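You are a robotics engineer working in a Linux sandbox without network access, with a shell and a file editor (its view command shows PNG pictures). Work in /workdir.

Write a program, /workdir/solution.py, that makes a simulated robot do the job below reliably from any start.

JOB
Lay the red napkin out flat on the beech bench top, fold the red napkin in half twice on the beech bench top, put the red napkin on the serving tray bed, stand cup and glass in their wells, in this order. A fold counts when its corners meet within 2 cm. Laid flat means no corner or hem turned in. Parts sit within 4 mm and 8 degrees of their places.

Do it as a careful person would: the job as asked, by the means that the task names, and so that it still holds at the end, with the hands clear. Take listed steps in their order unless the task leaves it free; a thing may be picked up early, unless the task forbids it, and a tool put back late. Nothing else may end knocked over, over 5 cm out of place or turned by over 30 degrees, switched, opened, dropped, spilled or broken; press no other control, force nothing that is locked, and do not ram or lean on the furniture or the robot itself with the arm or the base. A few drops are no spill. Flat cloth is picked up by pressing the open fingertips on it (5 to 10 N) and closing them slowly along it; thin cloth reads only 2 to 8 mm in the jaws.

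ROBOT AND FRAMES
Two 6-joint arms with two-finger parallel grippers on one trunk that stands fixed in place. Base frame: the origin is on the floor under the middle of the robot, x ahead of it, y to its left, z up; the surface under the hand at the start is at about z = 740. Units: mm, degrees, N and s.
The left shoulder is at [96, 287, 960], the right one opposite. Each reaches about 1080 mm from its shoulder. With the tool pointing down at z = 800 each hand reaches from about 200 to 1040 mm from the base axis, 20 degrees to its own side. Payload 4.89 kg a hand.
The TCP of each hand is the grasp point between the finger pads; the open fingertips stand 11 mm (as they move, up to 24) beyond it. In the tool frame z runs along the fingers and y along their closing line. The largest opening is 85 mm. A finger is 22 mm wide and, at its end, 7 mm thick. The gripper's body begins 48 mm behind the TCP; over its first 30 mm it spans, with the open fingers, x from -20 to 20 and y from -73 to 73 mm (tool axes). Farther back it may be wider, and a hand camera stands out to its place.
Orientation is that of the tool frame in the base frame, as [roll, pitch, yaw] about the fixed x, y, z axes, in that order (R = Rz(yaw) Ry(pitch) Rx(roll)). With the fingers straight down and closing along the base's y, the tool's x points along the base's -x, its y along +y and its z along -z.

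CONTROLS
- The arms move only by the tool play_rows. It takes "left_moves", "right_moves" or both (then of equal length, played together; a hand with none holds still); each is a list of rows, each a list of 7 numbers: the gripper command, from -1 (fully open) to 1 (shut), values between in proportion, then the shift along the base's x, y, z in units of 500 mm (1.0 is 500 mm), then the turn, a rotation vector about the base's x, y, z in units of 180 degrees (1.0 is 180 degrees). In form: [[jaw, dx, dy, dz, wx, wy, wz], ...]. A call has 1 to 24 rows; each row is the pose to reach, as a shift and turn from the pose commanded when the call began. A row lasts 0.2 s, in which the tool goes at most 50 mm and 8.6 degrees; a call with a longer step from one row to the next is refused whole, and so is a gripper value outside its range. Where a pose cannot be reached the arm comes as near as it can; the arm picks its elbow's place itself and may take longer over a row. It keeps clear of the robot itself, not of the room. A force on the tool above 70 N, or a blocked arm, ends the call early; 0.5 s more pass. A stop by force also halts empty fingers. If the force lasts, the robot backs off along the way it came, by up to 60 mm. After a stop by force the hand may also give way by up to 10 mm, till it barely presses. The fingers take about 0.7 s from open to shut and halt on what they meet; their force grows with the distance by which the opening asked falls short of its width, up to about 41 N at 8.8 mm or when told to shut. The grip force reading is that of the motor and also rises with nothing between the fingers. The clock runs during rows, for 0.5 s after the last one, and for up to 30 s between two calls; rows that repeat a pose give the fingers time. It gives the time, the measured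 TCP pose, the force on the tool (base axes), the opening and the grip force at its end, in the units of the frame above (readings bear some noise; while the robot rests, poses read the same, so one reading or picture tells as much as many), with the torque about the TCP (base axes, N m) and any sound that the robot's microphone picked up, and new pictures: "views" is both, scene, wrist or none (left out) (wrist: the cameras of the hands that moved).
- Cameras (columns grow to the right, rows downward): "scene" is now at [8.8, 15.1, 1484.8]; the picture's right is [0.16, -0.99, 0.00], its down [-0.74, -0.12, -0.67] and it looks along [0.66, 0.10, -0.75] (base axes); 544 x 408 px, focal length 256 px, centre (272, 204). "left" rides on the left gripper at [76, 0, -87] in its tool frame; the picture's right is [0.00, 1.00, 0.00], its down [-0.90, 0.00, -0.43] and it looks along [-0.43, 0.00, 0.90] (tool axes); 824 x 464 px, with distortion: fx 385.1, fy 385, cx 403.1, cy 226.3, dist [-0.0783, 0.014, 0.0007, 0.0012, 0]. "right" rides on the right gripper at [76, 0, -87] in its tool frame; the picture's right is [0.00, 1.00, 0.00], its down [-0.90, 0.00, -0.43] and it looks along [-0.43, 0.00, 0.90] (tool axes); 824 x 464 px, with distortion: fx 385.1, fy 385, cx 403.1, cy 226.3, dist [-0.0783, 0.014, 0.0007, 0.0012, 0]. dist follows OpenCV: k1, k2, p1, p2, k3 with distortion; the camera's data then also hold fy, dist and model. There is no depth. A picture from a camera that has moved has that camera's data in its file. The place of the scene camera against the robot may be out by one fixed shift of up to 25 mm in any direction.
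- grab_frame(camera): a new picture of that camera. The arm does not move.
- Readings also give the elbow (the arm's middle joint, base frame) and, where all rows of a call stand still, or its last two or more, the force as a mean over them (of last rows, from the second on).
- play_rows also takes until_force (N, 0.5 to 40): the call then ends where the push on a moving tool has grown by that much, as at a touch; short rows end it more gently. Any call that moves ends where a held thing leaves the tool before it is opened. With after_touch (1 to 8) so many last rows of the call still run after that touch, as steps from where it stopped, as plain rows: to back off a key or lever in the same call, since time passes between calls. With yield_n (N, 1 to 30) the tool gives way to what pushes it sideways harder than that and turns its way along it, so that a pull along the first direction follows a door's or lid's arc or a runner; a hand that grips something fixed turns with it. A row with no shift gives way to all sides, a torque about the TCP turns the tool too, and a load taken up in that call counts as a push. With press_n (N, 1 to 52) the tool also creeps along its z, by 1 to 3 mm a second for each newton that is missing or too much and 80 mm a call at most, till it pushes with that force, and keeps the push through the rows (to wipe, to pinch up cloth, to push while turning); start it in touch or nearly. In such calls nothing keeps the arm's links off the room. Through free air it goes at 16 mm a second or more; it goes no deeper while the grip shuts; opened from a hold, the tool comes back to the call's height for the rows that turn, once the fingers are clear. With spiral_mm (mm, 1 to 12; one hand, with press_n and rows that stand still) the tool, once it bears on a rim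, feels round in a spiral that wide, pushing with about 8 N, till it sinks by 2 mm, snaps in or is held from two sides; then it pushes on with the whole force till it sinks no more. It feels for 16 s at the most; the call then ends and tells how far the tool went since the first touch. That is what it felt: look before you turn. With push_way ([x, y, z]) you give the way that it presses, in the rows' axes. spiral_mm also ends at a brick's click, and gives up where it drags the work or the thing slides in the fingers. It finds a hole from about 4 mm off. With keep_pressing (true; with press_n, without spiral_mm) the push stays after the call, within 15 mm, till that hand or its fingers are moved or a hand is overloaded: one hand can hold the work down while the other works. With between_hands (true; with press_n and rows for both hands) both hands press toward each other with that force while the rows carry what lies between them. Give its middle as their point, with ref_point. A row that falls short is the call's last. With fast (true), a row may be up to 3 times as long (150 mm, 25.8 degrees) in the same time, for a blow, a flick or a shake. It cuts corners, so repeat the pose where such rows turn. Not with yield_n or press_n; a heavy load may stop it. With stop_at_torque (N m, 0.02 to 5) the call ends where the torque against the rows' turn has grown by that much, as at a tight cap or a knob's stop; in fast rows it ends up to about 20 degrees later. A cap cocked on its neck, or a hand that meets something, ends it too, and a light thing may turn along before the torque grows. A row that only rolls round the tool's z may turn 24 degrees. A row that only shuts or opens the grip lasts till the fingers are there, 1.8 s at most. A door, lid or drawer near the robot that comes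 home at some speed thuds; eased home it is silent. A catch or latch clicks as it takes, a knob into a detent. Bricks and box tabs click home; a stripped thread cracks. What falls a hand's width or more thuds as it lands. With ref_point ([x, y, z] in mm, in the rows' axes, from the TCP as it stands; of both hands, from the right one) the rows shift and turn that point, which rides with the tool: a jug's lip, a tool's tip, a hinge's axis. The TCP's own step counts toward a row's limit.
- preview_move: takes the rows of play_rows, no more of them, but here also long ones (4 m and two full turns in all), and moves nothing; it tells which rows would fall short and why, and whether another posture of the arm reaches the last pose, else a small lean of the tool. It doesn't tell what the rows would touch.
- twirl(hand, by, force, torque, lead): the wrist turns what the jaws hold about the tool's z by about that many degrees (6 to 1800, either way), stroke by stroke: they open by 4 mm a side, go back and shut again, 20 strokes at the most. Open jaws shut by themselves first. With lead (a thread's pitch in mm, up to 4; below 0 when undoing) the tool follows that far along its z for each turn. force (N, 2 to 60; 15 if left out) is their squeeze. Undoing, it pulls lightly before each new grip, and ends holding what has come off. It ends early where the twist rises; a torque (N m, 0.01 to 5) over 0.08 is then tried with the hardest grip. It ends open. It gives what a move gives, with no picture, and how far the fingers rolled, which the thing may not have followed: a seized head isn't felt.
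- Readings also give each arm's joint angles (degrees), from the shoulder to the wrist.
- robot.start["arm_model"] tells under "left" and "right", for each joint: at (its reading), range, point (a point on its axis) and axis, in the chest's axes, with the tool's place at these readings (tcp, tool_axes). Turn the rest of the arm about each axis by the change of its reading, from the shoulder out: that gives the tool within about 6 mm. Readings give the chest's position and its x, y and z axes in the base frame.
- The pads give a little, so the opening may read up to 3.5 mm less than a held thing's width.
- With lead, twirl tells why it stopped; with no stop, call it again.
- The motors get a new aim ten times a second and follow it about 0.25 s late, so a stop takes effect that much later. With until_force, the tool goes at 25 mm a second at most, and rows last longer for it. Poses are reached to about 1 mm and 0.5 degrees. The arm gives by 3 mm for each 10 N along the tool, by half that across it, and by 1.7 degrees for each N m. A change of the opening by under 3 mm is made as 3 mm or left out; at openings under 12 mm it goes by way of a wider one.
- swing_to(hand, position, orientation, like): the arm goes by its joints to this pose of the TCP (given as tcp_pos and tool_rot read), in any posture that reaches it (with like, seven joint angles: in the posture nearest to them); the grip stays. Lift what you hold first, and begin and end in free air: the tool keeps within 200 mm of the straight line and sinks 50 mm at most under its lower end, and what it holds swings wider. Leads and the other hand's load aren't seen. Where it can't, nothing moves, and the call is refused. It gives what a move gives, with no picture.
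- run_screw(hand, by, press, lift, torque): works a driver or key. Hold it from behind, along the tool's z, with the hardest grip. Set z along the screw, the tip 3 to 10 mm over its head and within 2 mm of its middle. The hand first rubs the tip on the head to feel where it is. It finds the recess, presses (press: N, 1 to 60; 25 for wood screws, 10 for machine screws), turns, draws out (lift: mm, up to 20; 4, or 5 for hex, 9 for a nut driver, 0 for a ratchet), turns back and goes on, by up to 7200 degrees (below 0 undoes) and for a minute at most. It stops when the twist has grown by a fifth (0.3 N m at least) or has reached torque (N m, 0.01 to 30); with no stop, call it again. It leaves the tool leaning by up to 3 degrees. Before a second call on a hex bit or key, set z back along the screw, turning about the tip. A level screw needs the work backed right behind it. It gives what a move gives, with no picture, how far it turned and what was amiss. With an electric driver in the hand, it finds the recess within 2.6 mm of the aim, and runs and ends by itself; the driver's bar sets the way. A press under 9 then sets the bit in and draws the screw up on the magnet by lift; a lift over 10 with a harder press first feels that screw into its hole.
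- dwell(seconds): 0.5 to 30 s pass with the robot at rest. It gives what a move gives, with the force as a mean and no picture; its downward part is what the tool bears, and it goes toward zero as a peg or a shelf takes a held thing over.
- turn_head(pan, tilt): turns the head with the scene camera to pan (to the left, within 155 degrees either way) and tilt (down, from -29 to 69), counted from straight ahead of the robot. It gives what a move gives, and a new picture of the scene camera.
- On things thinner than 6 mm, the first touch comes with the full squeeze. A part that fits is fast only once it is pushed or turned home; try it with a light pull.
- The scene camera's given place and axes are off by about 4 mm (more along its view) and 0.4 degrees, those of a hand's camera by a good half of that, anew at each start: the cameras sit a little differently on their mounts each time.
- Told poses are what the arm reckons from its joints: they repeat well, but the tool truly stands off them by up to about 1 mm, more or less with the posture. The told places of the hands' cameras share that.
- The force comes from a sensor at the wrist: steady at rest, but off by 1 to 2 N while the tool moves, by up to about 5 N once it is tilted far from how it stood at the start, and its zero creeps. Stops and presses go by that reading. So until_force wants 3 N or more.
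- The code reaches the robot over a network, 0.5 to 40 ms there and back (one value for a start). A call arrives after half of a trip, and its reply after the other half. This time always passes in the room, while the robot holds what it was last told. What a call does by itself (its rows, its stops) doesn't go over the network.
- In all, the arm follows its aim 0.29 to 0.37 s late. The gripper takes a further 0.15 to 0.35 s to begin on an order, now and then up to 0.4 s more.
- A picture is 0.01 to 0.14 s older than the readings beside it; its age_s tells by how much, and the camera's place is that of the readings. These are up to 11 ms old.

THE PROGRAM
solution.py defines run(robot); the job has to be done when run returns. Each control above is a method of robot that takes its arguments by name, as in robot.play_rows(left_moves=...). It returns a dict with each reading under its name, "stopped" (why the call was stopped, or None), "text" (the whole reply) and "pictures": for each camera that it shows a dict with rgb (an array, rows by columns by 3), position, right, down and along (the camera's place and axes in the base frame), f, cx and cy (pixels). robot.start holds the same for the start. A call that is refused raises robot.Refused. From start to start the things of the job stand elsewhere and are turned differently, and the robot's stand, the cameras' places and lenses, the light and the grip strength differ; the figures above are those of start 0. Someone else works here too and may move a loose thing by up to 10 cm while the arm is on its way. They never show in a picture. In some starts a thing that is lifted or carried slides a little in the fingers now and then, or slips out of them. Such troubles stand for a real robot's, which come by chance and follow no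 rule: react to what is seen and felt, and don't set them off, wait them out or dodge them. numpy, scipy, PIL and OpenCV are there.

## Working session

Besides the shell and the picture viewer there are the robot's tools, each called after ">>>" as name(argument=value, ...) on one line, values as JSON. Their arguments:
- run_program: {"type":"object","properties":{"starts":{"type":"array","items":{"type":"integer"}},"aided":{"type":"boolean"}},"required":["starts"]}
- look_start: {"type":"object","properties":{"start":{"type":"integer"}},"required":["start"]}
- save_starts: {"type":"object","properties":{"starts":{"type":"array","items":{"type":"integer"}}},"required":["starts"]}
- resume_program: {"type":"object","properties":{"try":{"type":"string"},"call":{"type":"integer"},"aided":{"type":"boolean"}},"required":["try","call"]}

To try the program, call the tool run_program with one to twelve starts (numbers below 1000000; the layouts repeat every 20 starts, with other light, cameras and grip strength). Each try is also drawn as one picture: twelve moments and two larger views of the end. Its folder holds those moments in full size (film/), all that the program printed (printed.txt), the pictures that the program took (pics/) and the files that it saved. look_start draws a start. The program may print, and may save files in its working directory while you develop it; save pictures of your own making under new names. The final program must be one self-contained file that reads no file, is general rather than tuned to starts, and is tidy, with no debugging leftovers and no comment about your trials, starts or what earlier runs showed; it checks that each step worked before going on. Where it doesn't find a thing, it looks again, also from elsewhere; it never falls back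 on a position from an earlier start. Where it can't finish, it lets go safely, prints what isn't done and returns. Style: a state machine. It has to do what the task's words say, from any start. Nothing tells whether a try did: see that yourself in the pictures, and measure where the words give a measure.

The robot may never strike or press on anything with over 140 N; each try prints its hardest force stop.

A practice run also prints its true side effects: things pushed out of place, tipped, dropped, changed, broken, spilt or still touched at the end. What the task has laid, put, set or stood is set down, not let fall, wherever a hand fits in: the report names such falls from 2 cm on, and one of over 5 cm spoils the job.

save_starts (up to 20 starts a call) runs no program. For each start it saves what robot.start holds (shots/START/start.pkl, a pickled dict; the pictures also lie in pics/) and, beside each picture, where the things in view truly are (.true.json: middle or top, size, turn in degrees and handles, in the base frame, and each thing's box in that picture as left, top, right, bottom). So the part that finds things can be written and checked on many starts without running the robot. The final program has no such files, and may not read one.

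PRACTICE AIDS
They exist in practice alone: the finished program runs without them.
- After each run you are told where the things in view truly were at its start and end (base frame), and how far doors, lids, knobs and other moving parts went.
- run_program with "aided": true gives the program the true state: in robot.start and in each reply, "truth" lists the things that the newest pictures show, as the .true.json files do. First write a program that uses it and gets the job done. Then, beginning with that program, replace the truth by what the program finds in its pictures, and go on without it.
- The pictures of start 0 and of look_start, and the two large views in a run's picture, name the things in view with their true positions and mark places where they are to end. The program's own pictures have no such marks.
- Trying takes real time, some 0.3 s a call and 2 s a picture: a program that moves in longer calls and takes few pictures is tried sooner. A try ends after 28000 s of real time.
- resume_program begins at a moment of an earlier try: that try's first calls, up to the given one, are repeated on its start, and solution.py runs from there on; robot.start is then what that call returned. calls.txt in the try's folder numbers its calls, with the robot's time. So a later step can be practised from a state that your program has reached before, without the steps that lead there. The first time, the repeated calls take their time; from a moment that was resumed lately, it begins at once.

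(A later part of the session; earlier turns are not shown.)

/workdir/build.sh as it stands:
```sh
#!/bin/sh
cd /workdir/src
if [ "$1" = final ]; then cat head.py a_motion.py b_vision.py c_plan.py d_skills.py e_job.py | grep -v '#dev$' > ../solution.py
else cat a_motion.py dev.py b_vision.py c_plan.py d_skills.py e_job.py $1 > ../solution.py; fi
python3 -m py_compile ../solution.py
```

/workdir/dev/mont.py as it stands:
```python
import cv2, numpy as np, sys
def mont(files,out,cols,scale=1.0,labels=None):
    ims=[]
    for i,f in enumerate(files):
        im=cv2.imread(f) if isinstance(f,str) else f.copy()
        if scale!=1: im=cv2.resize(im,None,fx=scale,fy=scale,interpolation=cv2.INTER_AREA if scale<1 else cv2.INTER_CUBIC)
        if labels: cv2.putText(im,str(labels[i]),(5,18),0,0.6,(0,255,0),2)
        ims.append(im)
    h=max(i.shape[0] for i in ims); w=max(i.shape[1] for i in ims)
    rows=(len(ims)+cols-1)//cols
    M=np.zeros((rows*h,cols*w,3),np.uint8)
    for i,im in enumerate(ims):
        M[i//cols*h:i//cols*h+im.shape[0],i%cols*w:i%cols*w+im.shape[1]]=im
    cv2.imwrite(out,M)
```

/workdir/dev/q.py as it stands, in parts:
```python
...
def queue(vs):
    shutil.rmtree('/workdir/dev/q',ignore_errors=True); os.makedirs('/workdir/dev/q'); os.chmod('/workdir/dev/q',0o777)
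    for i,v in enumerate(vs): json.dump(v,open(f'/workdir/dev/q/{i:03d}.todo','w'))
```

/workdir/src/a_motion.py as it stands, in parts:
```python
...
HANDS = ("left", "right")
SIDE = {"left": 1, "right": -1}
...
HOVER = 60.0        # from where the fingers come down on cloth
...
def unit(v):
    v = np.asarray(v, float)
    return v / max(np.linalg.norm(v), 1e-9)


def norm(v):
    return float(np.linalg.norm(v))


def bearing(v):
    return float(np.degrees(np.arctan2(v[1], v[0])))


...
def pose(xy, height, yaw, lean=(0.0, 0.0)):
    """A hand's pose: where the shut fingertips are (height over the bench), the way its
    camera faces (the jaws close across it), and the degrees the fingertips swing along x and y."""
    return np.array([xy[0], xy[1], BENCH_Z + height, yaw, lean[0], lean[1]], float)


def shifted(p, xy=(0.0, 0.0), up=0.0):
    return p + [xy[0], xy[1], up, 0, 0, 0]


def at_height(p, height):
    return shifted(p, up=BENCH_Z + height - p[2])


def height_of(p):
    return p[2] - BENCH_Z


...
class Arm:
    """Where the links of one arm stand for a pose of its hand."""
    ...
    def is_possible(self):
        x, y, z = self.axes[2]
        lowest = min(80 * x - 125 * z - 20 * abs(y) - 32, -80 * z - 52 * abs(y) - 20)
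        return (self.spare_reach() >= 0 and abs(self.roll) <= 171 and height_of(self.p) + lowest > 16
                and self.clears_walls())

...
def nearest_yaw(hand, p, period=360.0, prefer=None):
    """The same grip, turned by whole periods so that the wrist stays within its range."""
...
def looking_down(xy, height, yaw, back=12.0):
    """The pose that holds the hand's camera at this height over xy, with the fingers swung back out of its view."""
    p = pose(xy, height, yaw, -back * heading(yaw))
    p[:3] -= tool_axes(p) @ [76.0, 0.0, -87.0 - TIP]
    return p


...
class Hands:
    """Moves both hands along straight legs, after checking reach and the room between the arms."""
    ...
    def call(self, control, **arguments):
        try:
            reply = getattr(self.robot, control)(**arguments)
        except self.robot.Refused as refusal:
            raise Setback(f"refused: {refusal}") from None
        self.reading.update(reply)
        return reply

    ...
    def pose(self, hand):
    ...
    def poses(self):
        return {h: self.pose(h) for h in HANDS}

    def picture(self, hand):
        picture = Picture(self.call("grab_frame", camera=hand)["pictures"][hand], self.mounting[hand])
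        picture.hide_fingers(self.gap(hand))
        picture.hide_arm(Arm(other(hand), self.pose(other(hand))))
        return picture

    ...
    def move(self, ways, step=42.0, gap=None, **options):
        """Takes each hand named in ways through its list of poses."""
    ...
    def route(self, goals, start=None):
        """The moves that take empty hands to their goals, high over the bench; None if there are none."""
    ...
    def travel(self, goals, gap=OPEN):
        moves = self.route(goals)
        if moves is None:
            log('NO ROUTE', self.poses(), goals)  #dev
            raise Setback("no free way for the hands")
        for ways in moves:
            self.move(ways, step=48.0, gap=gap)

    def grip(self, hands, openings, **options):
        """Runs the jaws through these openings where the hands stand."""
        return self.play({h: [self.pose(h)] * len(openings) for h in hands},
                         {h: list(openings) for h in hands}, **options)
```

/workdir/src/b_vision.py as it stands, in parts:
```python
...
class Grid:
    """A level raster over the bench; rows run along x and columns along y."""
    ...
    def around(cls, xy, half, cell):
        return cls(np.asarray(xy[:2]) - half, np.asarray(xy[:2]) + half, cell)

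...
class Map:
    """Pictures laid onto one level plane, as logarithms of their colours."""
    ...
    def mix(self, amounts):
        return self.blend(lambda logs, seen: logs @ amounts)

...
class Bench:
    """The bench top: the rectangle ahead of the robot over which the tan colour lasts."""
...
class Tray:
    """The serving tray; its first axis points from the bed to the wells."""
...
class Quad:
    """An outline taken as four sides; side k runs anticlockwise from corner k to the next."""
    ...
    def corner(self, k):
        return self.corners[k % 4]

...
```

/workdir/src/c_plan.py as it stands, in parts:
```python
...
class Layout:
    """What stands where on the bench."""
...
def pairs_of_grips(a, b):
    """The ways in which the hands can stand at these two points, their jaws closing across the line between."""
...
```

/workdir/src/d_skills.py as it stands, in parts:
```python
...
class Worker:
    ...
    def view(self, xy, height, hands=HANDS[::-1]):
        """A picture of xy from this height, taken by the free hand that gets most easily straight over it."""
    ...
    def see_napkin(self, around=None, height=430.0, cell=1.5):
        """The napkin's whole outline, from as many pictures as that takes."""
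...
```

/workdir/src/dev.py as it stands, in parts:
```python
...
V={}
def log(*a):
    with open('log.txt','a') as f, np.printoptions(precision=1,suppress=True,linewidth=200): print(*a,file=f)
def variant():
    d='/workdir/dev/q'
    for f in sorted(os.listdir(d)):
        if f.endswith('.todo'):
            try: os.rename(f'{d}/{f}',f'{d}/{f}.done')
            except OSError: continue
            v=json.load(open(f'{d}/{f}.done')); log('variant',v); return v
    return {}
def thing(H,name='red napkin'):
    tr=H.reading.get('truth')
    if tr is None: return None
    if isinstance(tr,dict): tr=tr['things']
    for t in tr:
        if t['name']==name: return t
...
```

```bash
cd /workdir/runs; for d in 047_start* 048_start*; do echo "## $d"; ls $d; cat $d/log.txt | cut -c1-250; done; cat ../src/x_g1.py ../src/x_g2.py ../src/x_g3.py
```

```text
## 047_start9
calls.txt
film
film.png
log.txt
pics
printed.txt
solution.py
variant {'op': 64, 'tail': 12, 'w': 22, 'hover': 30, 'press': 4}
T start t 132.3 [[483, 44, 741], [842, 73, 743], [845, 69, 743], [493, 38, 743]] open 0.52 top 755.0 pairs [  5.   11.8 362.9]
pinched t 148.4 | l [523.6, 198.4, 741.9, -85.5, 0.0, -0.1] F[0.9, -1.1, 8.4] gap 3.2 ff 11.0 | r [530.9, 67.4, 742.7, 94.9, 0.2, 0.4] F[0.1, 1.5, 10.5] gap 3.5 ff 14.0
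T pinched t 148.4 [[506, 47, 740], [813, 61, 741], [815, 57, 742], [518, 40, 741]] open 0.45 top 769.0 pairs [  4.6  13.9 309.2]
T hang t 155.3 [[501, 44, 1015], [511, 35, 757], [512, 19, 764], [498, 39, 1032]] open 0.05 top 1069.0 pairs [ 17.5  18.  275.3]
gaps [3.2, 3.2]
T lower t 158.8 [[730, 64, 830], [542, 45, 743], [557, 25, 750], [728, 59, 847]] open 0.33 top 884.0 pairs [ 17.8  26.  213.6]
T hover t 161.9 [[559, 49, 744], [537, 45, 741], [555, 24, 747], [547, 43, 760]] open 0.24 top 797.0 pairs [20.9 21.6 28.3]
corr [ -2.7 -12. ]
T pressed t 165.7 [[582, 49, 743], [536, 43, 741], [555, 23, 746], [543, 32, 742]] open 0.24 top 775.0 pairs [13.1 15.5 46.4]
T wiped t 168.8 [[589, 48, 742], [542, 44, 740], [560, 23, 742], [545, 34, 741]] open 0.25 top 771.0 pairs [10.5 18.6 47.2]
T off t 170.6 [[590, 48, 743], [543, 43, 741], [561, 22, 745], [529, 26, 741]] open 0.26 top 773.0 pairs [22.  27.9 64.9]
## 048_start9
calls.txt
film
film.png
log.txt
pics
printed.txt
solution.py
variant {'in': 12, 'op': 44, 'poses': [[20, 20, 70], [60, 60, 112], [90, 90, 112], [70, 100, 140], [40, 120, 160], [10, 135, 175], [10, 135, 200]]}
T start t 132.3 [[483, 44, 741], [842, 73, 743], [845, 69, 743], [493, 38, 743]] open 0.52 top 755.0 pairs [  5.   11.8 362.9]
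pinched t 151.3 | l [496.8, 206.1, 741.6, -167.1, 0.5, -0.2] F[0.4, 1.5, 7.0] gap 2.4 ff 7.5 | r [524.7, -44.5, 852.4, 94.9, -2.3, 30.0] F[-0.7, 0.6, -1.1] gap 85.1 ff 0.1
T (20, 20, 70) t 152.8 [[476, 60, 741], [835, 71, 742], [837, 67, 743], [484, 56, 742]] open 0.49 top 821.0 pairs [  4.6   9.  361.1]
T (60, 60, 112) t 154.3 [[481, 94, 741], [835, 71, 742], [838, 67, 742], [493, 84, 742]] open 0.42 top 866.0 pairs [  5.   15.7 358. ]
T (90, 90, 112) t 155.6 [[496, 116, 741], [835, 71, 742], [838, 67, 742], [506, 93, 749]] open 0.39 top 866.0 pairs [  5.   26.3 345.5]
T (70, 100, 140) t 156.8 [[505, 122, 741], [835, 71, 742], [837, 67, 742], [517, 101, 743]] open 0.35 top 893.0 pairs [  4.5  24.3 336.5]
T (40, 120, 160) t 158.1 [[496, 100, 747], [822, 79, 742], [825, 76, 743], [535, 82, 741]] open 0.33 top 913.0 pairs [  4.4  43.4 329.9]
T (10, 135, 175) t 159.2 [[470, 89, 761], [784, 79, 742], [787, 77, 742], [511, 76, 756]] open 0.32 top 929.0 pairs [  3.6  43.3 317.8]
T (10, 135, 200) t 160.3 [[469, 100, 789], [763, 74, 742], [766, 72, 742], [509, 94, 784]] open 0.29 top 953.0 pairs [  3.6  40.8 302. ]
end t 160.3 | l [518.4, 72.5, 940.0, -166.9, 0.5, -0.2] F[-0.4, 0.2, -0.4] gap 2.4 ff 6.1 | r [524.8, -44.5, 852.3, 94.9, -2.3, 30.0] F[-0.3, 0.4, -1.0] gap 85.1 ff 0.0
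def run(robot):
    v=variant(); H=Hands(robot); oc=truth(H,'start')
    H.move({'right':[pose([500,-100],200,0)]})
    for k,(op,c,w,force,dg) in enumerate(v['tests']):
        A=(oc[1]+oc[2])[:2]/2; B=(oc[0]+oc[3])[:2]/2; u=unit(A-B); d=left_of(u)
        h=HANDS[k%2]; ids=[1,2] if k%2==0 else [0,3]; inward=-u if k%2==0 else u; C=A if k%2==0 else B
        p=within_reach(h,pose(C+inward*c+d*w,0,bearing(u)-90))
        go(H,{h:p},60)
        H.move({h:[at_height(p,5)]},gap=op)
        H.grip([h],[op]*5+list(np.arange(op,11,-dg)[1:])+[0,0,0,0],press_n=force); g0=H.gap(h)
        H.move({h:[shifted(at_height(p,110),inward*30)]},step=25); H.call('grab_frame',camera='scene'); n=np.array(thing(H)['own_corners'])
        g1=H.gap(h); H.call('grab_frame',camera=h)
        H.move({h:[shifted(at_height(p,8),-inward*op/2)]},step=25)
        H.move({h:[shifted(H.pose(h),up=5)]},gap=op*0.6);H.move({h:[shifted(H.pose(h),up=50),shifted(H.pose(h),[0,200*SIDE[h]],up=100)]})
        H.call('grab_frame',camera='scene'); o=np.array(thing(H)['own_corners']); i,j=ids
        log((op,c,w,force,dg),h[0],'gap',g0,g1,'z up',n[ids,2]-740,'| offs before',(oc[i]-oc[j])[:2],'up',(n[i]-n[j])[:2],'after',(o[i]-o[j])[:2],'z',o[ids,2]-740,'len',round(norm(o[0]-o[1])),round(norm(o[3]-o[2])))
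        oc=o
def looking(xy,height,yaw,back=25.0):
    p=pose(xy,height,yaw,-back*heading(yaw))
    p[:3]-=tool_axes(p)@np.array([76,0,-87-TIP])
    return p
def run(robot):
    v=variant(); H=Hands(robot); oc=truth(H,'start')[:,:2]
    A=(oc[1]+oc[2])/2; B=(oc[0]+oc[3])/2; M=(A+B)/2; u=unit(A-B); d=left_of(u); op=v['op']
    H.move({'right':[looking(M-d*190,70,bearing(d),-45)]},gap=85)
    p=pose(M+d*v['inb']+u*v['off'],0,bearing(-d),-d*10)
    go(H,{'left':p},100); H.move({'left':[at_height(p,5)]},gap=op)
    H.grip(['left'],[op]*5+list(np.arange(op,39,-10)),press_n=10); H.call('grab_frame',camera='right')
    H.grip(['left'],[30,20,20,20],press_n=10); H.call('grab_frame',camera='right')
    H.grip(['left'],[12,12,12],press_n=10); H.call('grab_frame',camera='right'); show(H,'12')
    H.grip(['left'],[v['end']]*6,press_n=10); H.call('grab_frame',camera='right'); show(H,'0'); truth(H,'pinched')
    H.move({'left':[at_height(p,25)]},step=10); H.call('grab_frame',camera='right');  show(H,'25'); truth(H,'25')
    H.move({'left':[at_height(p,60)]},step=10); H.call('grab_frame',camera='right');  show(H,'60'); truth(H,'60')
def looking(xy,height,yaw,back=25.0):
    p=pose(xy,height,yaw,-back*heading(yaw))
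    p[:3]-=tool_axes(p)@np.array([76,0,-87-TIP])
    return p
def run(robot):
    v=variant(); H=Hands(robot); oc=truth(H,'start')[:,:2]
    A=(oc[1]+oc[2])/2; B=(oc[0]+oc[3])/2; u=unit(A-B); d=left_of(u)
    H.move({'right':[looking(B-d*210+u*30,170,bearing(d),-30)]},gap=85)
    p=pose(B+u*22+d*(176-v['in']),0,bearing(u)-180+v.get('yaw',8))
    go(H,{'left':p},100); H.move({'left':[at_height(p,5)]},gap=v['op']); H.picture('left')
    H.grip(['left'],[v['op']]*5+[v['op']-15,0,0,0],press_n=7); show(H,'pinched'); H.picture('left')
    P=H.pose('left')
    for a,b,z in v['poses']:
        H.move({'left':[shifted(at_height(P,z),u*a-d*b)]},step=20); truth(H,str((a,b,z))); H.picture('right')
    show(H,'end')
```

```bash
cd /workdir/runs; for r in 002 003 005 006 007 008 009 010 011 013 014 015 016 017 018 019 020 028 029 030 031; do d=$(ls -d ${r}_start* | head -1); echo "## $d $(stat -c %y $d/solution.py | cut -c12-19) -> $(stat -c %y $d/film.png | cut -c12-19) simT $(head -1 $d/calls.txt | cut -c1-30) .. $(tail -1 $d/calls.txt | cut -c1-30)"; grep -h variant $d/log.txt 2>/dev/null| cut -c1-160 | head -1; grep -h '^T ' $d/log.txt 2>/dev/null | tail -1 | cut -c1-170; done
```

```text
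## 002_start0 17:31:04 -> 00:00:00 simT 1 2.2 s play_rows .. 9 20.8 s grab_frame
## 003_start7 17:34:50 -> 00:00:00 simT 1 1.9 s play_rows .. 11 33.3 s play_rows
## 005_start9 17:42:18 -> 00:00:00 simT 1 1.9 s play_rows .. 19 58.8 s play_rows
## 006_start9 17:46:05 -> 00:00:00 simT 1 1.9 s play_rows .. 30 86.2 s play_rows
## 007_start9 17:49:28 -> 00:00:00 simT 1 1.9 s play_rows .. 37 104.0 s play_rows
## 008_start9 17:54:57 -> 00:00:00 simT 1 1.9 s play_rows .. 44 126.6 s play_rows
## 009_start9 17:58:08 -> 00:00:00 simT 1 1.9 s play_rows .. 41 116.5 s play_rows
variant {'k': 'edge', 'inset': 12, 'along': 18, 'gap': 40, 'roll': 0} 17:58:45
## 010_start9 17:59:41 -> 00:00:00 simT 1 1.9 s play_rows .. 41 117.3 s play_rows
variant {'k': 'diag', 'inset': 24, 'gap': 70} 17:59:47
## 011_start9 18:00:49 -> 00:00:00 simT 1 1.9 s play_rows .. 41 116.9 s play_rows
variant {'k': 'edge', 'inset': 36, 'along': 18, 'gap': 60, 'roll': 0} 18:00:55
## 013_start9 18:19:56 -> 00:00:00 simT 1 1.9 s play_rows .. 38 107.5 s play_rows
variant {'inset': 14, 'gap': 40, 'force': 8, 'dir': 1, 'back': 0, 'tilt': 0} 18:20:02
## 014_start9 18:21:35 -> 00:00:00 simT 1 1.9 s play_rows .. 38 108.7 s play_rows
variant {'inset': 14, 'gap': 60, 'force': 10, 'dir': -1, 'back': 0, 'tilt': 30} 18:21:41
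## 015_start9 18:24:17 -> 00:00:00 simT 1 1.9 s play_rows .. 47 134.8 s play_rows
variant {'hands': 1, 'at': 70, 'gap': 70, 'force': 10, 'dir': 1, 'tilt': 20} 18:25:17
## 016_start9 18:33:11 -> 00:00:00 simT 1 1.9 s play_rows .. 31 86.3 s grab_frame
variant {'d1': 1, 'bias1': 0, 'd2': -1, 'bias2': 0, 'gap2': 60, 'tilt': 25}
T start t 86.2 [[473, 258, 741], [814, 275, 741], [844, -71, 741], [507, -95, 741]] open 0.96 top 755.0 pairs [337.9 341.4 495.9]
## 017_start9 18:33:56 -> 00:00:00 simT 1 1.9 s play_rows .. 54 141.8 s play_rows
variant {'d1': 1, 'bias1': 0, 'd2': -1, 'bias2': 0, 'gap2': 60, 'tilt': 25}
T off t 137.3 [[713, 96, 741], [773, 135, 753], [726, 21, 743], [688, 20, 749]] open 0.31 top 767.0 pairs [ 38.5  72.6 143.1]
## 018_start9 18:38:21 -> 00:00:00 simT 1 1.9 s play_rows .. 67 154.2 s grab_frame
variant {'tests': [{'inset': 16, 'gap': 60, 'force': 10, 'gs': [[60, 50, 40], [30, 20], [0, 0]]}, {'inset': 16, 'gap': 60, 'force': 5, 'gs': [[60, 50, 40], [30,
T after t 154.2 [[512, -16, 741], [788, -4, 741], [787, -14, 741], [533, -19, 747]] open 0.46 top 775.0 pairs [ 10.   22.  276.3]
## 019_start9 18:42:31 -> 00:00:00 simT 1 1.9 s play_rows .. 93 171.3 s grab_frame
variant {'tests': [{'at': [22, 22], 'by': [0, -12], 'force': 0, 'z': 4}, {'at': [22, 22], 'by': [-12, 0], 'force': 2}, {'at': [22, 22], 'by': [0, -12], 'force':
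T {'at': [15, 15], 'by': [-12, 0], 'force': 0, 'z': 3} t 171.2 [[456, 1, 741], [813, 18, 749], [823, 21, 742], [470, -5, 744]] open 0.53 top 757.0 pairs [ 12.6  15.5 367.
## 020_start9 18:45:50 -> 00:00:00 simT 1 1.9 s play_rows .. 42 112.5 s play_rows
variant {'d1': 1, 'bias1': 0, 'd2': -1, 'bias2': 0, 'gap2': 44, 'in2': 24, 'tilt': 25, 'dwell': 6, 'shake': [['z', 70, [1, 0, 1, 0, 1, 0, 0, 0]], ['r', 20, [1, 
T shaken z t 111.1 [[487, -50, 852], [830, 20, 841], [839, 27, 856], [502, -40, 848]] open 0.12 top 1024.0 pairs [ 18.5  18.8 360.3]
## 028_start9 19:12:23 -> 00:00:00 simT 1 1.9 s play_rows .. 31 86.3 s grab_frame
variant {'d1': 1, 'tilt': 20, 'path': [[30, 190, 0], [130, 135, 0], [245, 28, 1], [270, 10, 1]], 'stretch': [5, 5, 4, 3]}
T start t 86.2 [[473, 258, 741], [814, 275, 741], [844, -71, 741], [507, -95, 741]] open 0.96 top 755.0 pairs [337.9 341.4 495.9]
## 029_start9 19:13:05 -> 00:00:00 simT 1 1.9 s play_rows .. 49 119.2 s grab_frame
variant {'d1': -1, 'tilt': 20, 'path': [[30, 190, 0], [130, 135, 0], [245, 28, 1], [270, 10, 1]], 'stretch': [5, 5, 4, 3]}
T stretched t 119.2 [[476, 178, 781], [821, 218, 775], [827, 214, 784], [494, 186, 775]] open 0.07 top 954.0 pairs [ 11.5  20.6 352.9]
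## 030_start9 19:16:07 -> 00:00:00 simT 1 1.9 s play_rows .. 49 119.6 s play_rows
variant {'d1': 1, 'tilt': 20, 'path': [[30, 190, 0], [100, 140, 0], [205, 28, 1], [230, 10, 1]], 'pulls': [10, 8]}
T free t 102.5 [[472, 257, 741], [827, 282, 741], [849, -68, 742], [501, -98, 741]] open 0.98 top 749.0 pairs [349.3 350.7 500.7]
## 031_start9 19:18:45 -> 00:00:00 simT 1 1.9 s play_rows .. 57 132.3 s play_rows
variant {'d1': 1, 'tilt': 20, 'path': [[30, 190, 0], [100, 140, 0], [205, 28, 1], [230, 10, 1]]}
T off t 129.4 [[483, 44, 741], [842, 73, 743], [845, 69, 743], [493, 38, 743]] open 0.52 top 755.0 pairs [  5.   11.8 362.9]
```

```bash
cd /workdir/src; cat x_f1.py x_f4.py | cut -c1-220; ls /workdir/dev; cat /workdir/dev/vt.py
```

```text
def run(robot):
    v=variant(); H=Hands(robot); oc=truth(H,'start')[:,:2]
    far,near,u=spots_of((oc[1]+oc[2])/2,(oc[0]+oc[3])/2,14); d=left_of(u)*v['d1']
    far=far+d*v['bias1']; near=near+d*v['bias1']
    sp={'left':pose(far,0,bearing(u)),'right':pose(near,0,bearing(u))}
    H.move({'right':[pose(near-[0,100],250,0)]}); go(H,sp)
    pinch(H,sp,50,9)
    oc=lay(H,HANDS,d,v,110)[:,:2]
    A=(oc[1]+oc[2])/2; B=(oc[0]+oc[3])/2; M=(A+B)/2; u=unit(A-B); d=left_of(u)*v['d1']
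    a,b=M+d*172,M
    if a[1]<b[1]: a,b=b,a
    a,b,w=spots_of(a,b,v.get('in2',16)); e=u*v['d2']; a=a+e*v['bias2']; b=b+e*v['bias2']
    sp={'left':pose(a,0,bearing(-w)),'right':pose(b,0,bearing(w))}
    H.move({'left':[pose(a+[0,150],150,-45)],'right':[pose(b-[0,150],150,45)]}); go(H,sp)
    pinch(H,sp,v['gap2'],10)
    oc=lay(H,HANDS,e,v,110)[:,:2]
    H.move({'left':[pose([550,450],250,0)],'right':[pose(oc.mean(0)+e*87,230,0,(-20,0))]},gap=85,views='wrist')
def quad(H,tag):
    oc=truth(H,tag); d=lambda i,j: round(norm(oc[i]-oc[j]))
    log('    sides',d(0,1),d(1,2),d(2,3),d(3,0),'diag',d(0,2),d(1,3)); return oc[:,:2]
def run(robot):
    v=variant(); H=Hands(robot); oc=quad(H,'start')
    H.move({'right':[pose([500,-200],250,0)]})
    for pull in v['pulls']:
        a,b,u=spots_of(oc[1],oc[3],28)
        sp={'left':pose(a,0,bearing(u)),'right':pose(b,0,bearing(u))}
        go(H,sp,60); H.move({h:[at_height(p,4)] for h,p in sp.items()},gap=0)
        H.grip(HANDS,[0]*5,press_n=4); P=H.poses()
        H.move({'left':[shifted(P['left'],u*pull/2)],'right':[shifted(P['right'],-u*pull/2)]},step=2,press_n=4); show(H,'pulled'); quad(H,'held')
        H.move({h:[at_height(H.pose(h),60)] for h in HANDS}); oc=quad(H,'free')
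    far,near,u=spots_of((oc[1]+oc[2])/2,(oc[0]+oc[3])/2,14); d=left_of(u)*v['d1']
    sp={'left':pose(far,0,bearing(u)),'right':pose(near,0,bearing(u))}
    go(H,sp)
    pinch(H,sp,44,9)
    oc=lay(H,HANDS,d,v,110)[:,:2]
    H.move({'left':[pose([550,520],250,0)],'right':[pose(oc.mean(0)+d*40,260,0,(-10,0))]},gap=85,views='wrist')
e1.py
e10.py
e11.py
e2.py
e3.py
e4.py
e5.py
e6.py
e7.py
e8.py
e9.py
ed.py
geo.py
lib0.py
m.png
m1.png
m2.png
mont.py
nap.png
o1.txt
o2.txt
pm.py
q
q.py
scene0.png
scene1.png
sm.py
sn.py
t1.py
t2.py
t3.py
t4.py
t5.py
t6.py
t7.py
t8.py
vt.py
import sys,glob,json,os,pickle
for f in ('a_motion.py','dev.py','b_vision.py'): exec(open('/workdir/src/'+f).read())
log=lambda *a: None
from mont import mont
def loadpic(png,gap=85):
    d=json.load(open(png[:-4]+'.json')); d['rgb']=cv2.imread(png)[...,::-1].copy(); p=Picture(d); p.hide_fingers(gap); return p
def pics(run,cam='*'):
    return sorted(f for f in glob.glob(run+'/pics/*_'+cam+'.png') if 'scene' not in f)
```

```bash
cd /workdir; grep -E '^(layout|T |== )' runs/051_start4/log.txt | cut -c1-200 | tail -12; sed -n 108,116p runs/051_start4/calls.txt; grep -E "pulled|sides|^T (held|free)" runs/030_start9/log.txt | cut -c1-230; for s in 2 3 5 11 16; do grep -E '^T (FOLD2|SERVED)' runs/053_start$s/log.txt; done
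```

```text
T hang t 445.5 [[475, -120, 1247], [399, -95, 947], [497, -133, 778], [508, -131, 943]] open 0.1 top 1260.0 pairs [114.9 165.4 469.7]
T laid t 452.4 [[901, 123, 776], [602, 39, 761], [545, -82, 743], [707, -7, 740]] open 0.38 top 788.0 pairs [116.5 135.  412.1]
== hang_from_slant 463.7
T hang t 471.0 [[386, 109, 1110], [422, -182, 964], [483, -277, 1006], [424, -89, 882]] open 0.2 top 1128.0 pairs [120.5 124.  411.4]
T laid t 475.9 [[738, 205, 770], [689, -107, 759], [774, -197, 744], [598, -51, 757]] open 0.49 top 792.0 pairs [106.9 124.7 404.4]
== hang_from_corners 489.6
T hang t 495.5 [[430, 145, 1119], [451, 111, 825], [428, -202, 811], [434, -145, 1134]] open 0.14 top 1134.0 pairs [290.4 296.7 464. ]
T laid t 502.2 [[807, 154, 750], [572, 126, 759], [532, -210, 741], [810, -154, 774]] open 0.76 top 774.0 pairs [236.8 285.5 456.3]
== inspect 505.3
T inspected t 512.0 [[803, 145, 770], [572, 126, 759], [532, -210, 741], [783, -155, 758]] open 0.77 top 770.0 pairs [232.  257.5 447.6]
== relay 512.0
== recover 522.4
108 242.4 s play_rows
109 243.6 s play_rows
110 244.9 s play_rows
111 247.4 s play_rows
112 247.4 s grab_frame
113 249.3 s play_rows
114 249.3 s grab_frame
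115 253.1 s play_rows
116 253.1 s grab_frame
    sides 341 347 338 355 diag 496 481
pulled t 95.3 | l [799.0, 257.1, 741.1, 50.2, -0.2, 0.1] F[-0.9, -1.1, 4.8] gap 0.0 ff 34.1 | r [522.2, -77.4, 741.8, 50.4, 0.4, 0.2] F[1.0, 0.9, 2.8] gap 0.0 ff 29.7
T held t 95.3 [[472, 257, 741], [827, 280, 741], [847, -70, 742], [502, -99, 741]] open 0.98 top 750.0 pairs [346.2 350.6 499.3]
    sides 356 351 346 357 diag 498 499
T free t 96.3 [[472, 257, 741], [826, 280, 741], [847, -69, 742], [503, -97, 741]] open 0.97 top 750.0 pairs [345.1 349.6 496.9]
    sides 355 350 345 355 diag 497 496
pulled t 101.4 | l [810.7, 261.5, 741.1, 49.3, 0.1, 0.1] F[-0.9, -0.7, 3.2] gap 0.0 ff 33.7 | r [518.8, -78.0, 741.8, 49.4, -0.2, 0.1] F[1.0, 0.4, 3.0] gap 0.0 ff 30.4
T held t 101.4 [[472, 257, 741], [830, 282, 741], [849, -68, 742], [500, -99, 741]] open 0.99 top 749.0 pairs [350.4 350.5 504. ]
    sides 359 351 350 357 diag 498 504
T free t 102.5 [[472, 257, 741], [827, 282, 741], [849, -68, 742], [501, -98, 741]] open 0.98 top 749.0 pairs [349.3 350.7 500.7]
    sides 356 351 349 356 diag 498 501
T FOLD2 t 383.0 [[690, -109, 745], [669, -88, 741], [681, -78, 741], [691, -91, 741]] open 0.27 top 764.0 pairs [15.6 16.4 32.5]
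T SERVED t 416.0 [[519, 551, 751], [535, 572, 747], [547, 561, 747], [537, 552, 747]] open 0.26 top 784.0 pairs [13.5 16.3 30. ]
T FOLD2 t 382.2 [[676, -224, 748], [663, -192, 740], [687, -157, 741], [666, -177, 741]] open 0.29 top 773.0 pairs [15.3 29.  68.3]
T SERVED t 414.7 [[649, 157, 757], [659, 165, 747], [710, 179, 747], [679, 181, 747]] open 0.27 top 782.0 pairs [16.2 25.6 65.6]
T FOLD2 t 415.6 [[553, -106, 746], [546, -85, 742], [535, -60, 741], [559, -68, 748]] open 0.28 top 760.0 pairs [22.2 22.5 49.6]
T SERVED t 451.6 [[811, 374, 752], [780, 380, 754], [754, 367, 747], [771, 386, 755]] open 0.26 top 785.0 pairs [10.9 26.7 57.6]
T FOLD2 t 477.6 [[650, -236, 745], [650, -214, 745], [648, -230, 745], [632, -252, 749]] open 0.27 top 759.0 pairs [ 6.3 16.1 42.2]
T SERVED t 509.0 [[525, 145, 753], [540, 143, 753], [519, 142, 754], [514, 171, 756]] open 0.26 top 782.0 pairs [ 6.8 15.1 38.3]
T FOLD2 t 391.9 [[683, -145, 751], [688, -122, 741], [686, -123, 741], [675, -127, 742]] open 0.26 top 768.0 pairs [ 2.2 11.7 25.6]
T SERVED t 425.1 [[717, 291, 757], [741, 295, 747], [743, 296, 747], [730, 300, 748]] open 0.25 top 774.0 pairs [ 2.2 12.1 28.3]
```

```bash
cd /workdir; grep -E '^(layout|T insp|quad|== |tray)' runs/051_start4/log.txt | cut -c1-220 | head -24; grep -A3 touched runs/051_start4/log.txt | grep touched | cut -c1-120
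cat > src/x_r.py <<'E'


class Exp(Job):
    def setup(self, low, high, tray):
        b=Bench.__new__(Bench); b.low,b.high=np.array(low,float),np.array(high,float); Arm.walls=b.high
        self.layout=Layout(b,Tray(tray[:2],tray[2]),())
    def oc(self,tag,quiet=False):
        H=self.hands; H.call('grab_frame',camera='scene'); n=thing(H)
        if n is None: log('Q',tag,'unseen'); return None
        oc=np.array(n['own_corners'],float); d=lambda i,j: round(norm(oc[i]-oc[j]))
        if not quiet: log('Q',tag,'t',H.reading['time_s'],(oc-[0,0,740]).astype(int).tolist(),'sides',d(0,1),d(1,2),d(2,3),d(3,0),'diag',d(0,2),d(1,3),'top',n['top_z']-740,'open',n['lies_open'])
        self.napkin_xy=np.array(n['centre'][:2],float); return oc[:,:2]
    def shot(self,name,xy=None,height=380,half=220,px=520):
        xy=self.napkin_xy if xy is None else xy
        g=Grid.around(xy,half,2*half/px); m=Map([self.view(xy,height)],g,2.)
        im=np.dstack([np.exp(m.mix(np.float32(v)))-6 for v in np.eye(3)[::-1]]).clip(0,255).astype(np.uint8)
        cv2.imwrite(name+'.png',im[::-1,::-1])
    def pull(self,a,b,force,hold,press=10,most=40,stride=5):
        hands=self.hands
        for grips in pairs_of_grips(a,b):
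            hover={h:at_height(p,HOVER) for h,p in grips.items()}
            if hands.route(hover) is None: continue
            hands.travel(hover,gap=0.0)
            hands.move({h:[at_height(p,4)] for h,p in grips.items()},step=25.0)
            hands.grip(HANDS,[0]*5,press_n=press)
            w=unit(grips['left'][:2]-grips['right'][:2]); out=[]
            for k in range(most//stride):
                hands.move({h:[shifted(p,SIDE[h]*w*stride/2)] for h,p in hands.poses().items()},step=2.5,press_n=press)
                f=(hands.force('right')[:2]-hands.force('left')[:2])@w/2; out.append(float(round(f,1)))
                if f>force: break
            log('pulled',out,round(norm(hands.pose('left')[:2]-hands.pose('right')[:2])-norm(a-b))); self.oc('held')
            if hold: hands.call('dwell',seconds=hold)
            hands.move({h:[at_height(p,HOVER)] for h,p in hands.poses().items()})
            return self.oc('free')
        log('no grips')
def run(robot):
    V.update(variant()); E=Exp(robot); E.setup(*V.get('layout',[(435,-295),(1225,895),(673,481,253)]))
    try: experiment(E,E.hands)
    except Setback as e: log('SETBACK',e,'END')
    print(open('log.txt').read()[-3000:])
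E
cat > src/x_e1.py <<'E'
def experiment(E,H):
    oc=E.oc('start'); E.shot('s0')
    for (i,j,force,hold) in V['pulls']:
        u=unit(oc[i]-oc[j]); oc=E.pull(oc[i]-30*u,oc[j]+30*u,force,hold,press=12,most=60,stride=6)
    E.shot('s1')
E
./build.sh "x_r.py x_e1.py"; cd dev; python3 -c "from q import queue; queue([{'pulls':[[1,3,4,0],[1,3,7,10]]}])"
```

```text
== survey 0.0
layout [ 438. -298.] [1226.  890.] [674. 478.] 254 [562.5 -32.5] [ 624. -196.] [ 841.1 -124.5] [638.   2.]
== prepare 3.8
tray [675.6 482. ] -106.8 [array([696.2, 351.5]), array([586.4, 384.6])]
== clear_workplace 45.1
== clear_workplace 77.0
== clear_workplace 111.5
== inspect 111.5
quad share 0.368 sides [281.7 256.4 246.6  82.5] diag [287.2 315.4] blunt [ 3.3 19.6  0.9  1.9] dents [27.9  0.5  4.8  3.4] corners [[979.0, -39.0], [697.0, -26.0], [798.0, -262.0], [999.0, -119.0]]
T inspected t 115.8 [[769, -12, 741], [893, -176, 755], [840, -86, 752], [960, -114, 749]] open 0.36 top 781.0 pairs [ 91.5 103.1 216.7]
== pick_tip 115.8
== hang_from_one 129.4
== hang_from_slant 163.1
== hang_from_corners 190.0
== inspect 205.8
quad share 0.851 sides [299.9 362.5 316.2 316. ] diag [444.6 470.1] blunt [0.9 2.5 4.6 1.2] dents [ 4.1  5.   9.3 26.3] corners [[823.0, 169.0], [525.0, 199.0], [528.0, -163.0], [843.0, -146.0]]
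T inspected t 213.2 [[826, -153, 764], [803, 152, 741], [525, 198, 741], [532, -162, 741]] open 0.83 top 774.0 pairs [281.8 295.  463. ]
== relay 213.2
== inspect 244.9
quad share 1.007 sides [360.7 342.5 344.1 350.3] diag [507.1 480.7] blunt [ 0.8  2.6  8.1 14.6] dents [ 3.7  8.9 15.9 15.8] corners [[454.0, 185.0], [456.0, -176.0], [799.0, -187.0], [803.0, 158.0]]
T inspected t 249.3 [[793, -184, 741], [779, 149, 756], [450, 180, 741], [454, -176, 741]] open 0.99 top 756.0 pairs [330.8 333.6 500.1]
== relay 249.3
== recover 253.1
== survey 256.3
touched True -0.6 carrying -0.8 t 73.7 | l [498.3, 751.7, 766.4, 58.2, 0.1, -0.3] F[0.0, -0.3, 0.0] gap 55.1 ff 18.3 | r
touched True 0.0 carrying -1.2 t 107.8 | l [498.7, 571.7, 788.0, 4.3, 0.1, 0.1] F[0.4, 0.0, 0.6] gap 51.1 ff 22.2 | r [4
```

>>> resume_program(try="051_start4", call=114, aided=true)

```text
start 4: the program ran to its end; ended at 296 s after 34 calls; force stops 0; side effects: none; picture: runs/055_start4/film.png
truly, at the start (base frame, mm): red napkin middle [834.0, -132.0, 747.0], its own corners [[769.0, -12.0, 741.0], [893.0, -176.0, 755.0], [840.0, -86.0, 752.0], [960.0, -114.0, 749.0]], 36% lying open; beech bench top top [830.0, 300.0, 740.0], turned 90.0 degrees; serving tray bed top [685.0, 521.0, 746.0], turned 163.0 degrees; serving tray middle [673.0, 481.0, 747.0], turned 163.0 degrees; orange demitasse cup middle [550.0, -47.0, 767.0], turned 2.0 degrees; small water glass middle [626.0, -195.0, 778.0], turned 71.0 degrees; almond cookie box middle [535.0, -370.0, 759.0], turned -3.0 degrees; shipping label middle [775.0, -425.0, 815.0], turned -90.0 degrees; sugar cube box middle [658.0, -420.0, 755.0], turned -87.0 degrees
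truly, at the end (base frame, mm): red napkin middle [646.0, 23.0, 741.0], its own corners [[796.0, -146.0, 741.0], [809.0, 179.0, 756.0], [482.0, 175.0, 741.0], [475.0, -155.0, 741.0]], 87% lying open; beech bench top top [830.0, 300.0, 740.0], turned 90.0 degrees; serving tray bed top [685.0, 521.0, 746.0], turned 163.0 degrees; serving tray middle [673.0, 481.0, 747.0], turned 163.0 degrees; orange demitasse cup middle [493.0, 743.0, 767.0], turned 60.0 degrees; small water glass middle [499.0, 572.0, 778.0], turned 121.0 degrees
truly, parts that move: brown carton left bottom flap turns from 90 (shut) to 0 (open) degrees: 0 at the start, 0 to 0 on the way, 0 at the end
variant {'pulls': [[1, 3, 4, 0], [1, 3, 7, 10]]}
Q start t 249.3 [[793, -184, 1], [779, 149, 16], [450, 180, 1], [454, -176, 1]] sides 334 331 356 339 diag 500 460 top 16.0 open 0.99
pulled [2.7, 2.9, 3.5, 3.9, 4.0, 4.2] 32
Q held t 263.2 [[783, -175, 1], [788, 159, 16], [456, 170, 1], [435, -187, 1]] sides 334 333 358 348 diag 475 495 top 16.0 open 0.95
Q free t 264.3 [[786, -169, 3], [788, 159, 16], [459, 173, 1], [455, -176, 1]] sides 328 330 349 331 diag 473 473 top 16.0 open 0.93
pulled [2.3, 3.5, 3.6, 4.1, 4.4, 4.8, 5.4, 6.0, 6.4, 7.2] 54
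Q held t 279.1 [[778, -153, 1], [806, 177, 18], [480, 161, 1], [437, -191, 1]] sides 332 327 355 343 diag 433 521 top 18.0 open 0.85
Q free t 290.7 [[796, -146, 1], [809, 179, 16], [482, 175, 1], [475, -155, 1]] sides 326 327 330 321 diag 449 473 top 16.0 open 0.87
```

```bash
cd /workdir/runs/055_start4; python3 -c "
import cv2,numpy as np
cv2.imwrite('/workdir/dev/m.png',np.hstack([cv2.imread('s0.png'),cv2.imread('s1.png')]))"
```

```text
(no output)
```

View /workdir/dev/m.png

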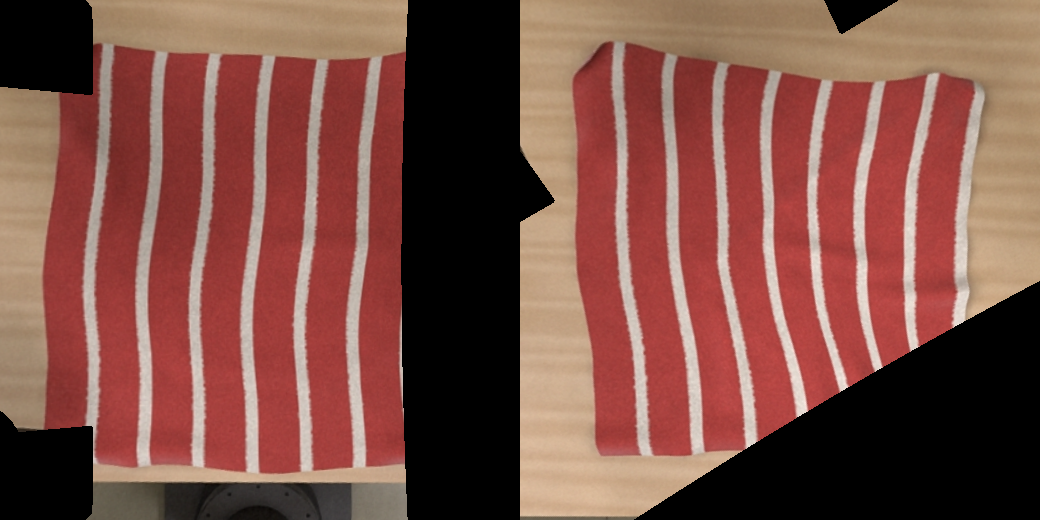

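```bash
cd /workdir; cat runs/045_start9/log.txt | cut -c1-220 | tail -4; tail -3 runs/045_start9/calls.txt
cat > src/x_e2.py <<'E'
def pat(E,H,hand,at,inward,depth,back=25,z=0.5,gap=0.0,press=0,wide=True,lean=0):
    """fingertip face comes to `at`+depth*inward"""
    yaw=bearing(inward)+(90 if wide else 0); half=7 if wide else 11
    end=at+(depth-half)*inward; first=at-(back+half)*inward
    p=nearest_yaw(hand,pose(first,z,yaw,lean*inward),180,prefer=H.pose(hand)[3])
    if height_of(H.pose(hand))<50 and norm(H.pose(hand)[:2]-first)<120: H.move({hand:[at_height(H.pose(hand),25),at_height(p,25)]},gap=gap)
    else: H.travel({hand:at_height(p,25)},gap=gap)
    H.move({hand:[p]},step=15)
    o={'press_n':press} if press else {}
    if press: H.grip([hand],[gap]*3,**o); p=H.pose(hand)
    H.move({hand:[shifted(p,end-first)]},step=6,**o); f=H.force(hand); zz=height_of(H.pose(hand))
    H.move({hand:[shifted(H.pose(hand),-8*inward),at_height(shifted(H.pose(hand),-8*inward),25)]},step=15)
    log('pat',f,round(zz,1))
def rel(E,tag,c,u,w):
    H=E.hands; H.call('grab_frame',camera='scene'); oc=np.array(thing(H)['own_corners'],float)
    log(tag,[[int((q[:2]-c)@u),int((q[:2]-c)@w),int(q[2]-740)] for q in oc],'spread',cdist(oc,oc).max().round(1),'top',thing(H)['top_z']-740); return oc[:,:2]
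def experiment(E,H):
    H.travel({'left':Hands.REST['left']})
    oc=E.oc('start'); E.shot('s0',height=300,half=130)
    q=Quad(E.see_napkin(height=320,cell=1.0)); k=int(np.argmin(np.linalg.norm(q.corners-oc.mean(0),axis=1)))
    u,w=q.along(k),-q.along(k-1); c=q.corner(k); oc=rel(E,'before',c,u,w)
    for inward,along in ((u,w),(w,u)):
        d=(oc-c)@inward; s=(oc-c)@along; goal=d.max()-V.get('short',0)
        for t in V['at']:
            pat(E,H,'right',c+along*(s.min()+t),inward,goal,back=12,**V['pat']); oc2=rel(E,f'goal {goal:.0f}',c,u,w)
        oc=oc2
    E.shot('s1',height=300,half=130)
E
./build.sh "x_r.py x_e2.py"; grep layout runs/053_start9/log.txt | head -1; cd dev; python3 -c "from q import queue; queue([{'layout':[(334,-394),(1126,794),(593,517,202)],'at':[60,30,6],'pat':{'z':0.5}}])"
```

```text
pinched t 152.7 | l [656.3, 212.8, 744.4, -85.3, 0.4, -0.3] F[-0.1, -0.9, 9.2] gap 6.1 ff 33.7 | r [666.7, 96.2, 742.6, 94.8, 0.2, 0.3] F[0.8, -1.0, 9.5] gap 4.8 ff 8.2
gaps [2.9, 2.9]
T hang t 158.4 [[777, 83, 773], [795, 76, 791], [794, 69, 799], [778, 71, 785]] open 0.06 top 969.0 pairs [10.7 17.  34.1]
T off t 165.3 [[683, 71, 744], [674, 66, 744], [667, 57, 746], [671, 64, 741]] open 0.27 top 763.0 pairs [ 4.7  9.5 21.4]
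70 165.3 s play_rows
71 165.3 s grab_frame
72 169.8 s play_rows
layout [ 334. -394.] [1126.  794.] [590. 514.] 202 [ 464.5 -175. ] [ 481.  -284.5] [ 726.2 -235.3] [604.  -4.]
```

>>> resume_program(try="045_start9", call=72, aided=true)

```text
start 9: the program ran to its end; ended at 215 s after 41 calls; force stops 0; side effects: none; picture: runs/056_start9/film.png
truly, at the start (base frame, mm): red napkin middle [718.0, -240.0, 748.0], its own corners [[676.0, -117.0, 741.0], [771.0, -291.0, 758.0], [730.0, -193.0, 755.0], [845.0, -234.0, 749.0]], 36% lying open; beech bench top top [730.0, 200.0, 740.0], turned 90.0 degrees; serving tray bed top [629.0, 534.0, 746.0], turned 112.0 degrees; serving tray middle [590.0, 518.0, 747.0], turned 112.0 degrees; orange demitasse cup middle [486.0, -177.0, 767.0], turned 161.0 degrees; small water glass middle [481.0, -285.0, 778.0], turned 95.0 degrees; almond cookie box middle [435.0, -470.0, 759.0], turned -3.0 degrees; shipping label middle [675.0, -525.0, 815.0], turned -90.0 degrees
truly, at the end (base frame, mm): red napkin middle [576.0, 134.0, 744.0], its own corners [[673.0, 73.0, 747.0], [668.0, 66.0, 745.0], [661.0, 55.0, 747.0], [668.0, 65.0, 741.0]], 27% lying open; beech bench top top [730.0, 200.0, 740.0], turned 90.0 degrees; serving tray bed top [629.0, 534.0, 746.0], turned 112.0 degrees; serving tray middle [590.0, 518.0, 747.0], turned 112.0 degrees; orange demitasse cup middle [486.0, -177.0, 767.0], turned 161.0 degrees; small water glass middle [481.0, -285.0, 778.0], turned 95.0 degrees
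variant {'layout': [[334, -394], [1126, 794], [593, 517, 202]], 'at': [60, 30, 6], 'pat': {'z': 0.5}}
Q start t 171.5 [[683, 71, 4], [674, 66, 4], [667, 57, 6], [671, 64, 1]] sides 10 12 9 14 diag 21 5 top 23.0 open 0.27
before [[10, 1, 4], [7, 11, 4], [0, 19, 6], [5, 14, 1]] spread 21.4 top 23.0
pat [ 0.6 -0.5  0.5] 0.8
goal 11 [[11, 1, 4], [8, 10, 4], [0, 21, 5], [6, 15, 1]] spread 22.8 top 23.0
pat [ 0.7 -1.   1. ] 0.7
goal 11 [[11, 1, 4], [8, 11, 5], [0, 23, 7], [6, 15, 1]] spread 24.6 top 23.0
pat [ 0.6 -0.8  0.9] 0.6
goal 11 [[11, 1, 4], [8, 11, 5], [0, 23, 7], [7, 14, 1]] spread 24.6 top 23.0
pat [ 1.1 -0.2  1.7] 0.6
goal 24 [[12, 4, 6], [7, 14, 4], [0, 26, 6], [6, 17, 1]] spread 24.8 top 23.0
pat [ 4.1 -0.2  5.1] 0.8
goal 24 [[12, 7, 6], [7, 15, 5], [-1, 28, 8], [7, 17, 1]] spread 24.1 top 23.0
pat [ 2.7 -0.7  2.9] 0.6
goal 24 [[14, 10, 7], [8, 16, 5], [-1, 26, 7], [7, 17, 1]] spread 21.6 top 23.0
```

```bash
cd /workdir/runs/056_start9; python3 -c "
import cv2,numpy as np
cv2.imwrite('/workdir/dev/m.png',np.hstack([cv2.imread('s0.png'),cv2.imread('s1.png')]))"
```

```text
(no output)
```

View /workdir/dev/m.png

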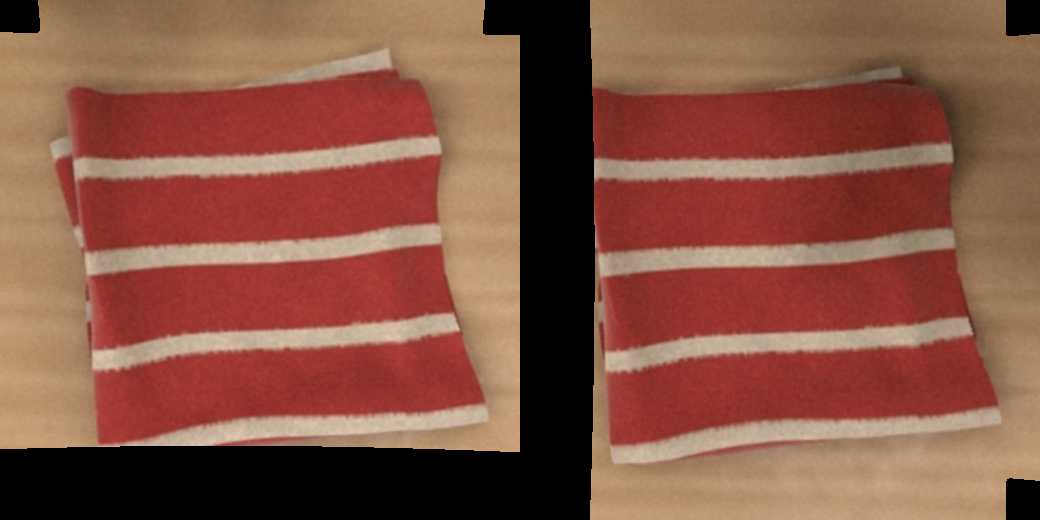

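```bash
cd /workdir; tail -3 runs/055_start4/calls.txt
cat > src/x_e3.py <<'E'
def experiment(E,H):
    oc=E.oc('start')
    H.travel({'left':Hands.REST['left']})
    for n,(xy,yaw,z,back) in enumerate([((430,-260),45,75,-35),((600,-290),90,75,-35),((560,-100),45,130,-10)]):
        p=nearest_yaw('right',looking_down(np.array(xy,float),z+45,yaw,back)); log(p,Arm('right',p).is_possible())
        H.travel({'right':p}); cv2.imwrite(f's{n}.png',H.picture('right').rgb[...,::-1])
E
./build.sh "x_r.py x_e3.py"; cd dev; python3 -c "from q import queue; queue([{}])"
```

```text
146 290.7 s grab_frame
147 295.6 s play_rows
148 295.6 s grab_frame
```

>>> resume_program(try="055_start4", call=146, aided=true)

```text
start 4: the program ran to its end; ended at 304 s after 8 calls; force stops 0; side effects: none; picture: runs/057_start4/film.png
truly, at the start (base frame, mm): red napkin middle [834.0, -132.0, 747.0], its own corners [[769.0, -12.0, 741.0], [893.0, -176.0, 755.0], [840.0, -86.0, 752.0], [960.0, -114.0, 749.0]], 36% lying open; beech bench top top [830.0, 300.0, 740.0], turned 90.0 degrees; serving tray bed top [685.0, 521.0, 746.0], turned 163.0 degrees; serving tray middle [673.0, 481.0, 747.0], turned 163.0 degrees; orange demitasse cup middle [550.0, -47.0, 767.0], turned 2.0 degrees; small water glass middle [626.0, -195.0, 778.0], turned 71.0 degrees; almond cookie box middle [535.0, -370.0, 759.0], turned -3.0 degrees; shipping label middle [775.0, -425.0, 815.0], turned -90.0 degrees; sugar cube box middle [658.0, -420.0, 755.0], turned -87.0 degrees
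truly, at the end (base frame, mm): red napkin middle [646.0, 23.0, 741.0], its own corners [[796.0, -146.0, 741.0], [809.0, 179.0, 756.0], [482.0, 175.0, 741.0], [475.0, -155.0, 741.0]], 87% lying open; beech bench top top [830.0, 300.0, 740.0], turned 90.0 degrees; serving tray bed top [685.0, 521.0, 746.0], turned 163.0 degrees; serving tray middle [673.0, 481.0, 747.0], turned 163.0 degrees; orange demitasse cup middle [493.0, 743.0, 767.0], turned 60.0 degrees; small water glass middle [499.0, 572.0, 778.0], turned 121.0 degrees; almond cookie box middle [535.0, -370.0, 759.0], turned -3.0 degrees; sugar cube box middle [658.0, -420.0, 755.0], turned -87.0 degrees; shipping label middle [775.0, -425.0, 815.0], turned -90.0 degrees; label feeder middle [805.0, -425.0, 777.0], turned -90.0 degrees; ground coffee pack middle [535.0, -465.0, 760.0], turned 2.0 degrees
truly, parts that move: brown carton left bottom flap turns from 90 (shut) to 0 (open) degrees: 0 at the start, 0 to 0 on the way, 0 at the end; brown carton left wall turns from 90 (shut) to 0 (open) degrees: 2 at the start, 2 to 2 on the way, 2 at the end
[ WARN:0@149.483] global loadsave.cpp:1063 imwrite_ Unsupported depth image for selected encoder is fallbacked to CV_8U.
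variant {}
Q start t 290.7 [[796, -146, 1], [809, 179, 16], [482, 175, 1], [475, -155, 1]] sides 326 327 330 321 diag 449 473 top 16.0 open 0.87
[ 519.  -171.   812.7   45.    24.7   24.7] True
[ 600.  -164.1  812.7   90.     0.    35. ] True
[626.6 -33.4 818.9  45.    7.1   7.1] True
```

```bash
cd /workdir/runs/057_start4; python3 -c "
import cv2,numpy as np
cv2.imwrite('/workdir/dev/m.png',np.vstack([cv2.imread(f's{i}.png')[:400] for i in (0,1)]))"
```

```text
(no output)
```

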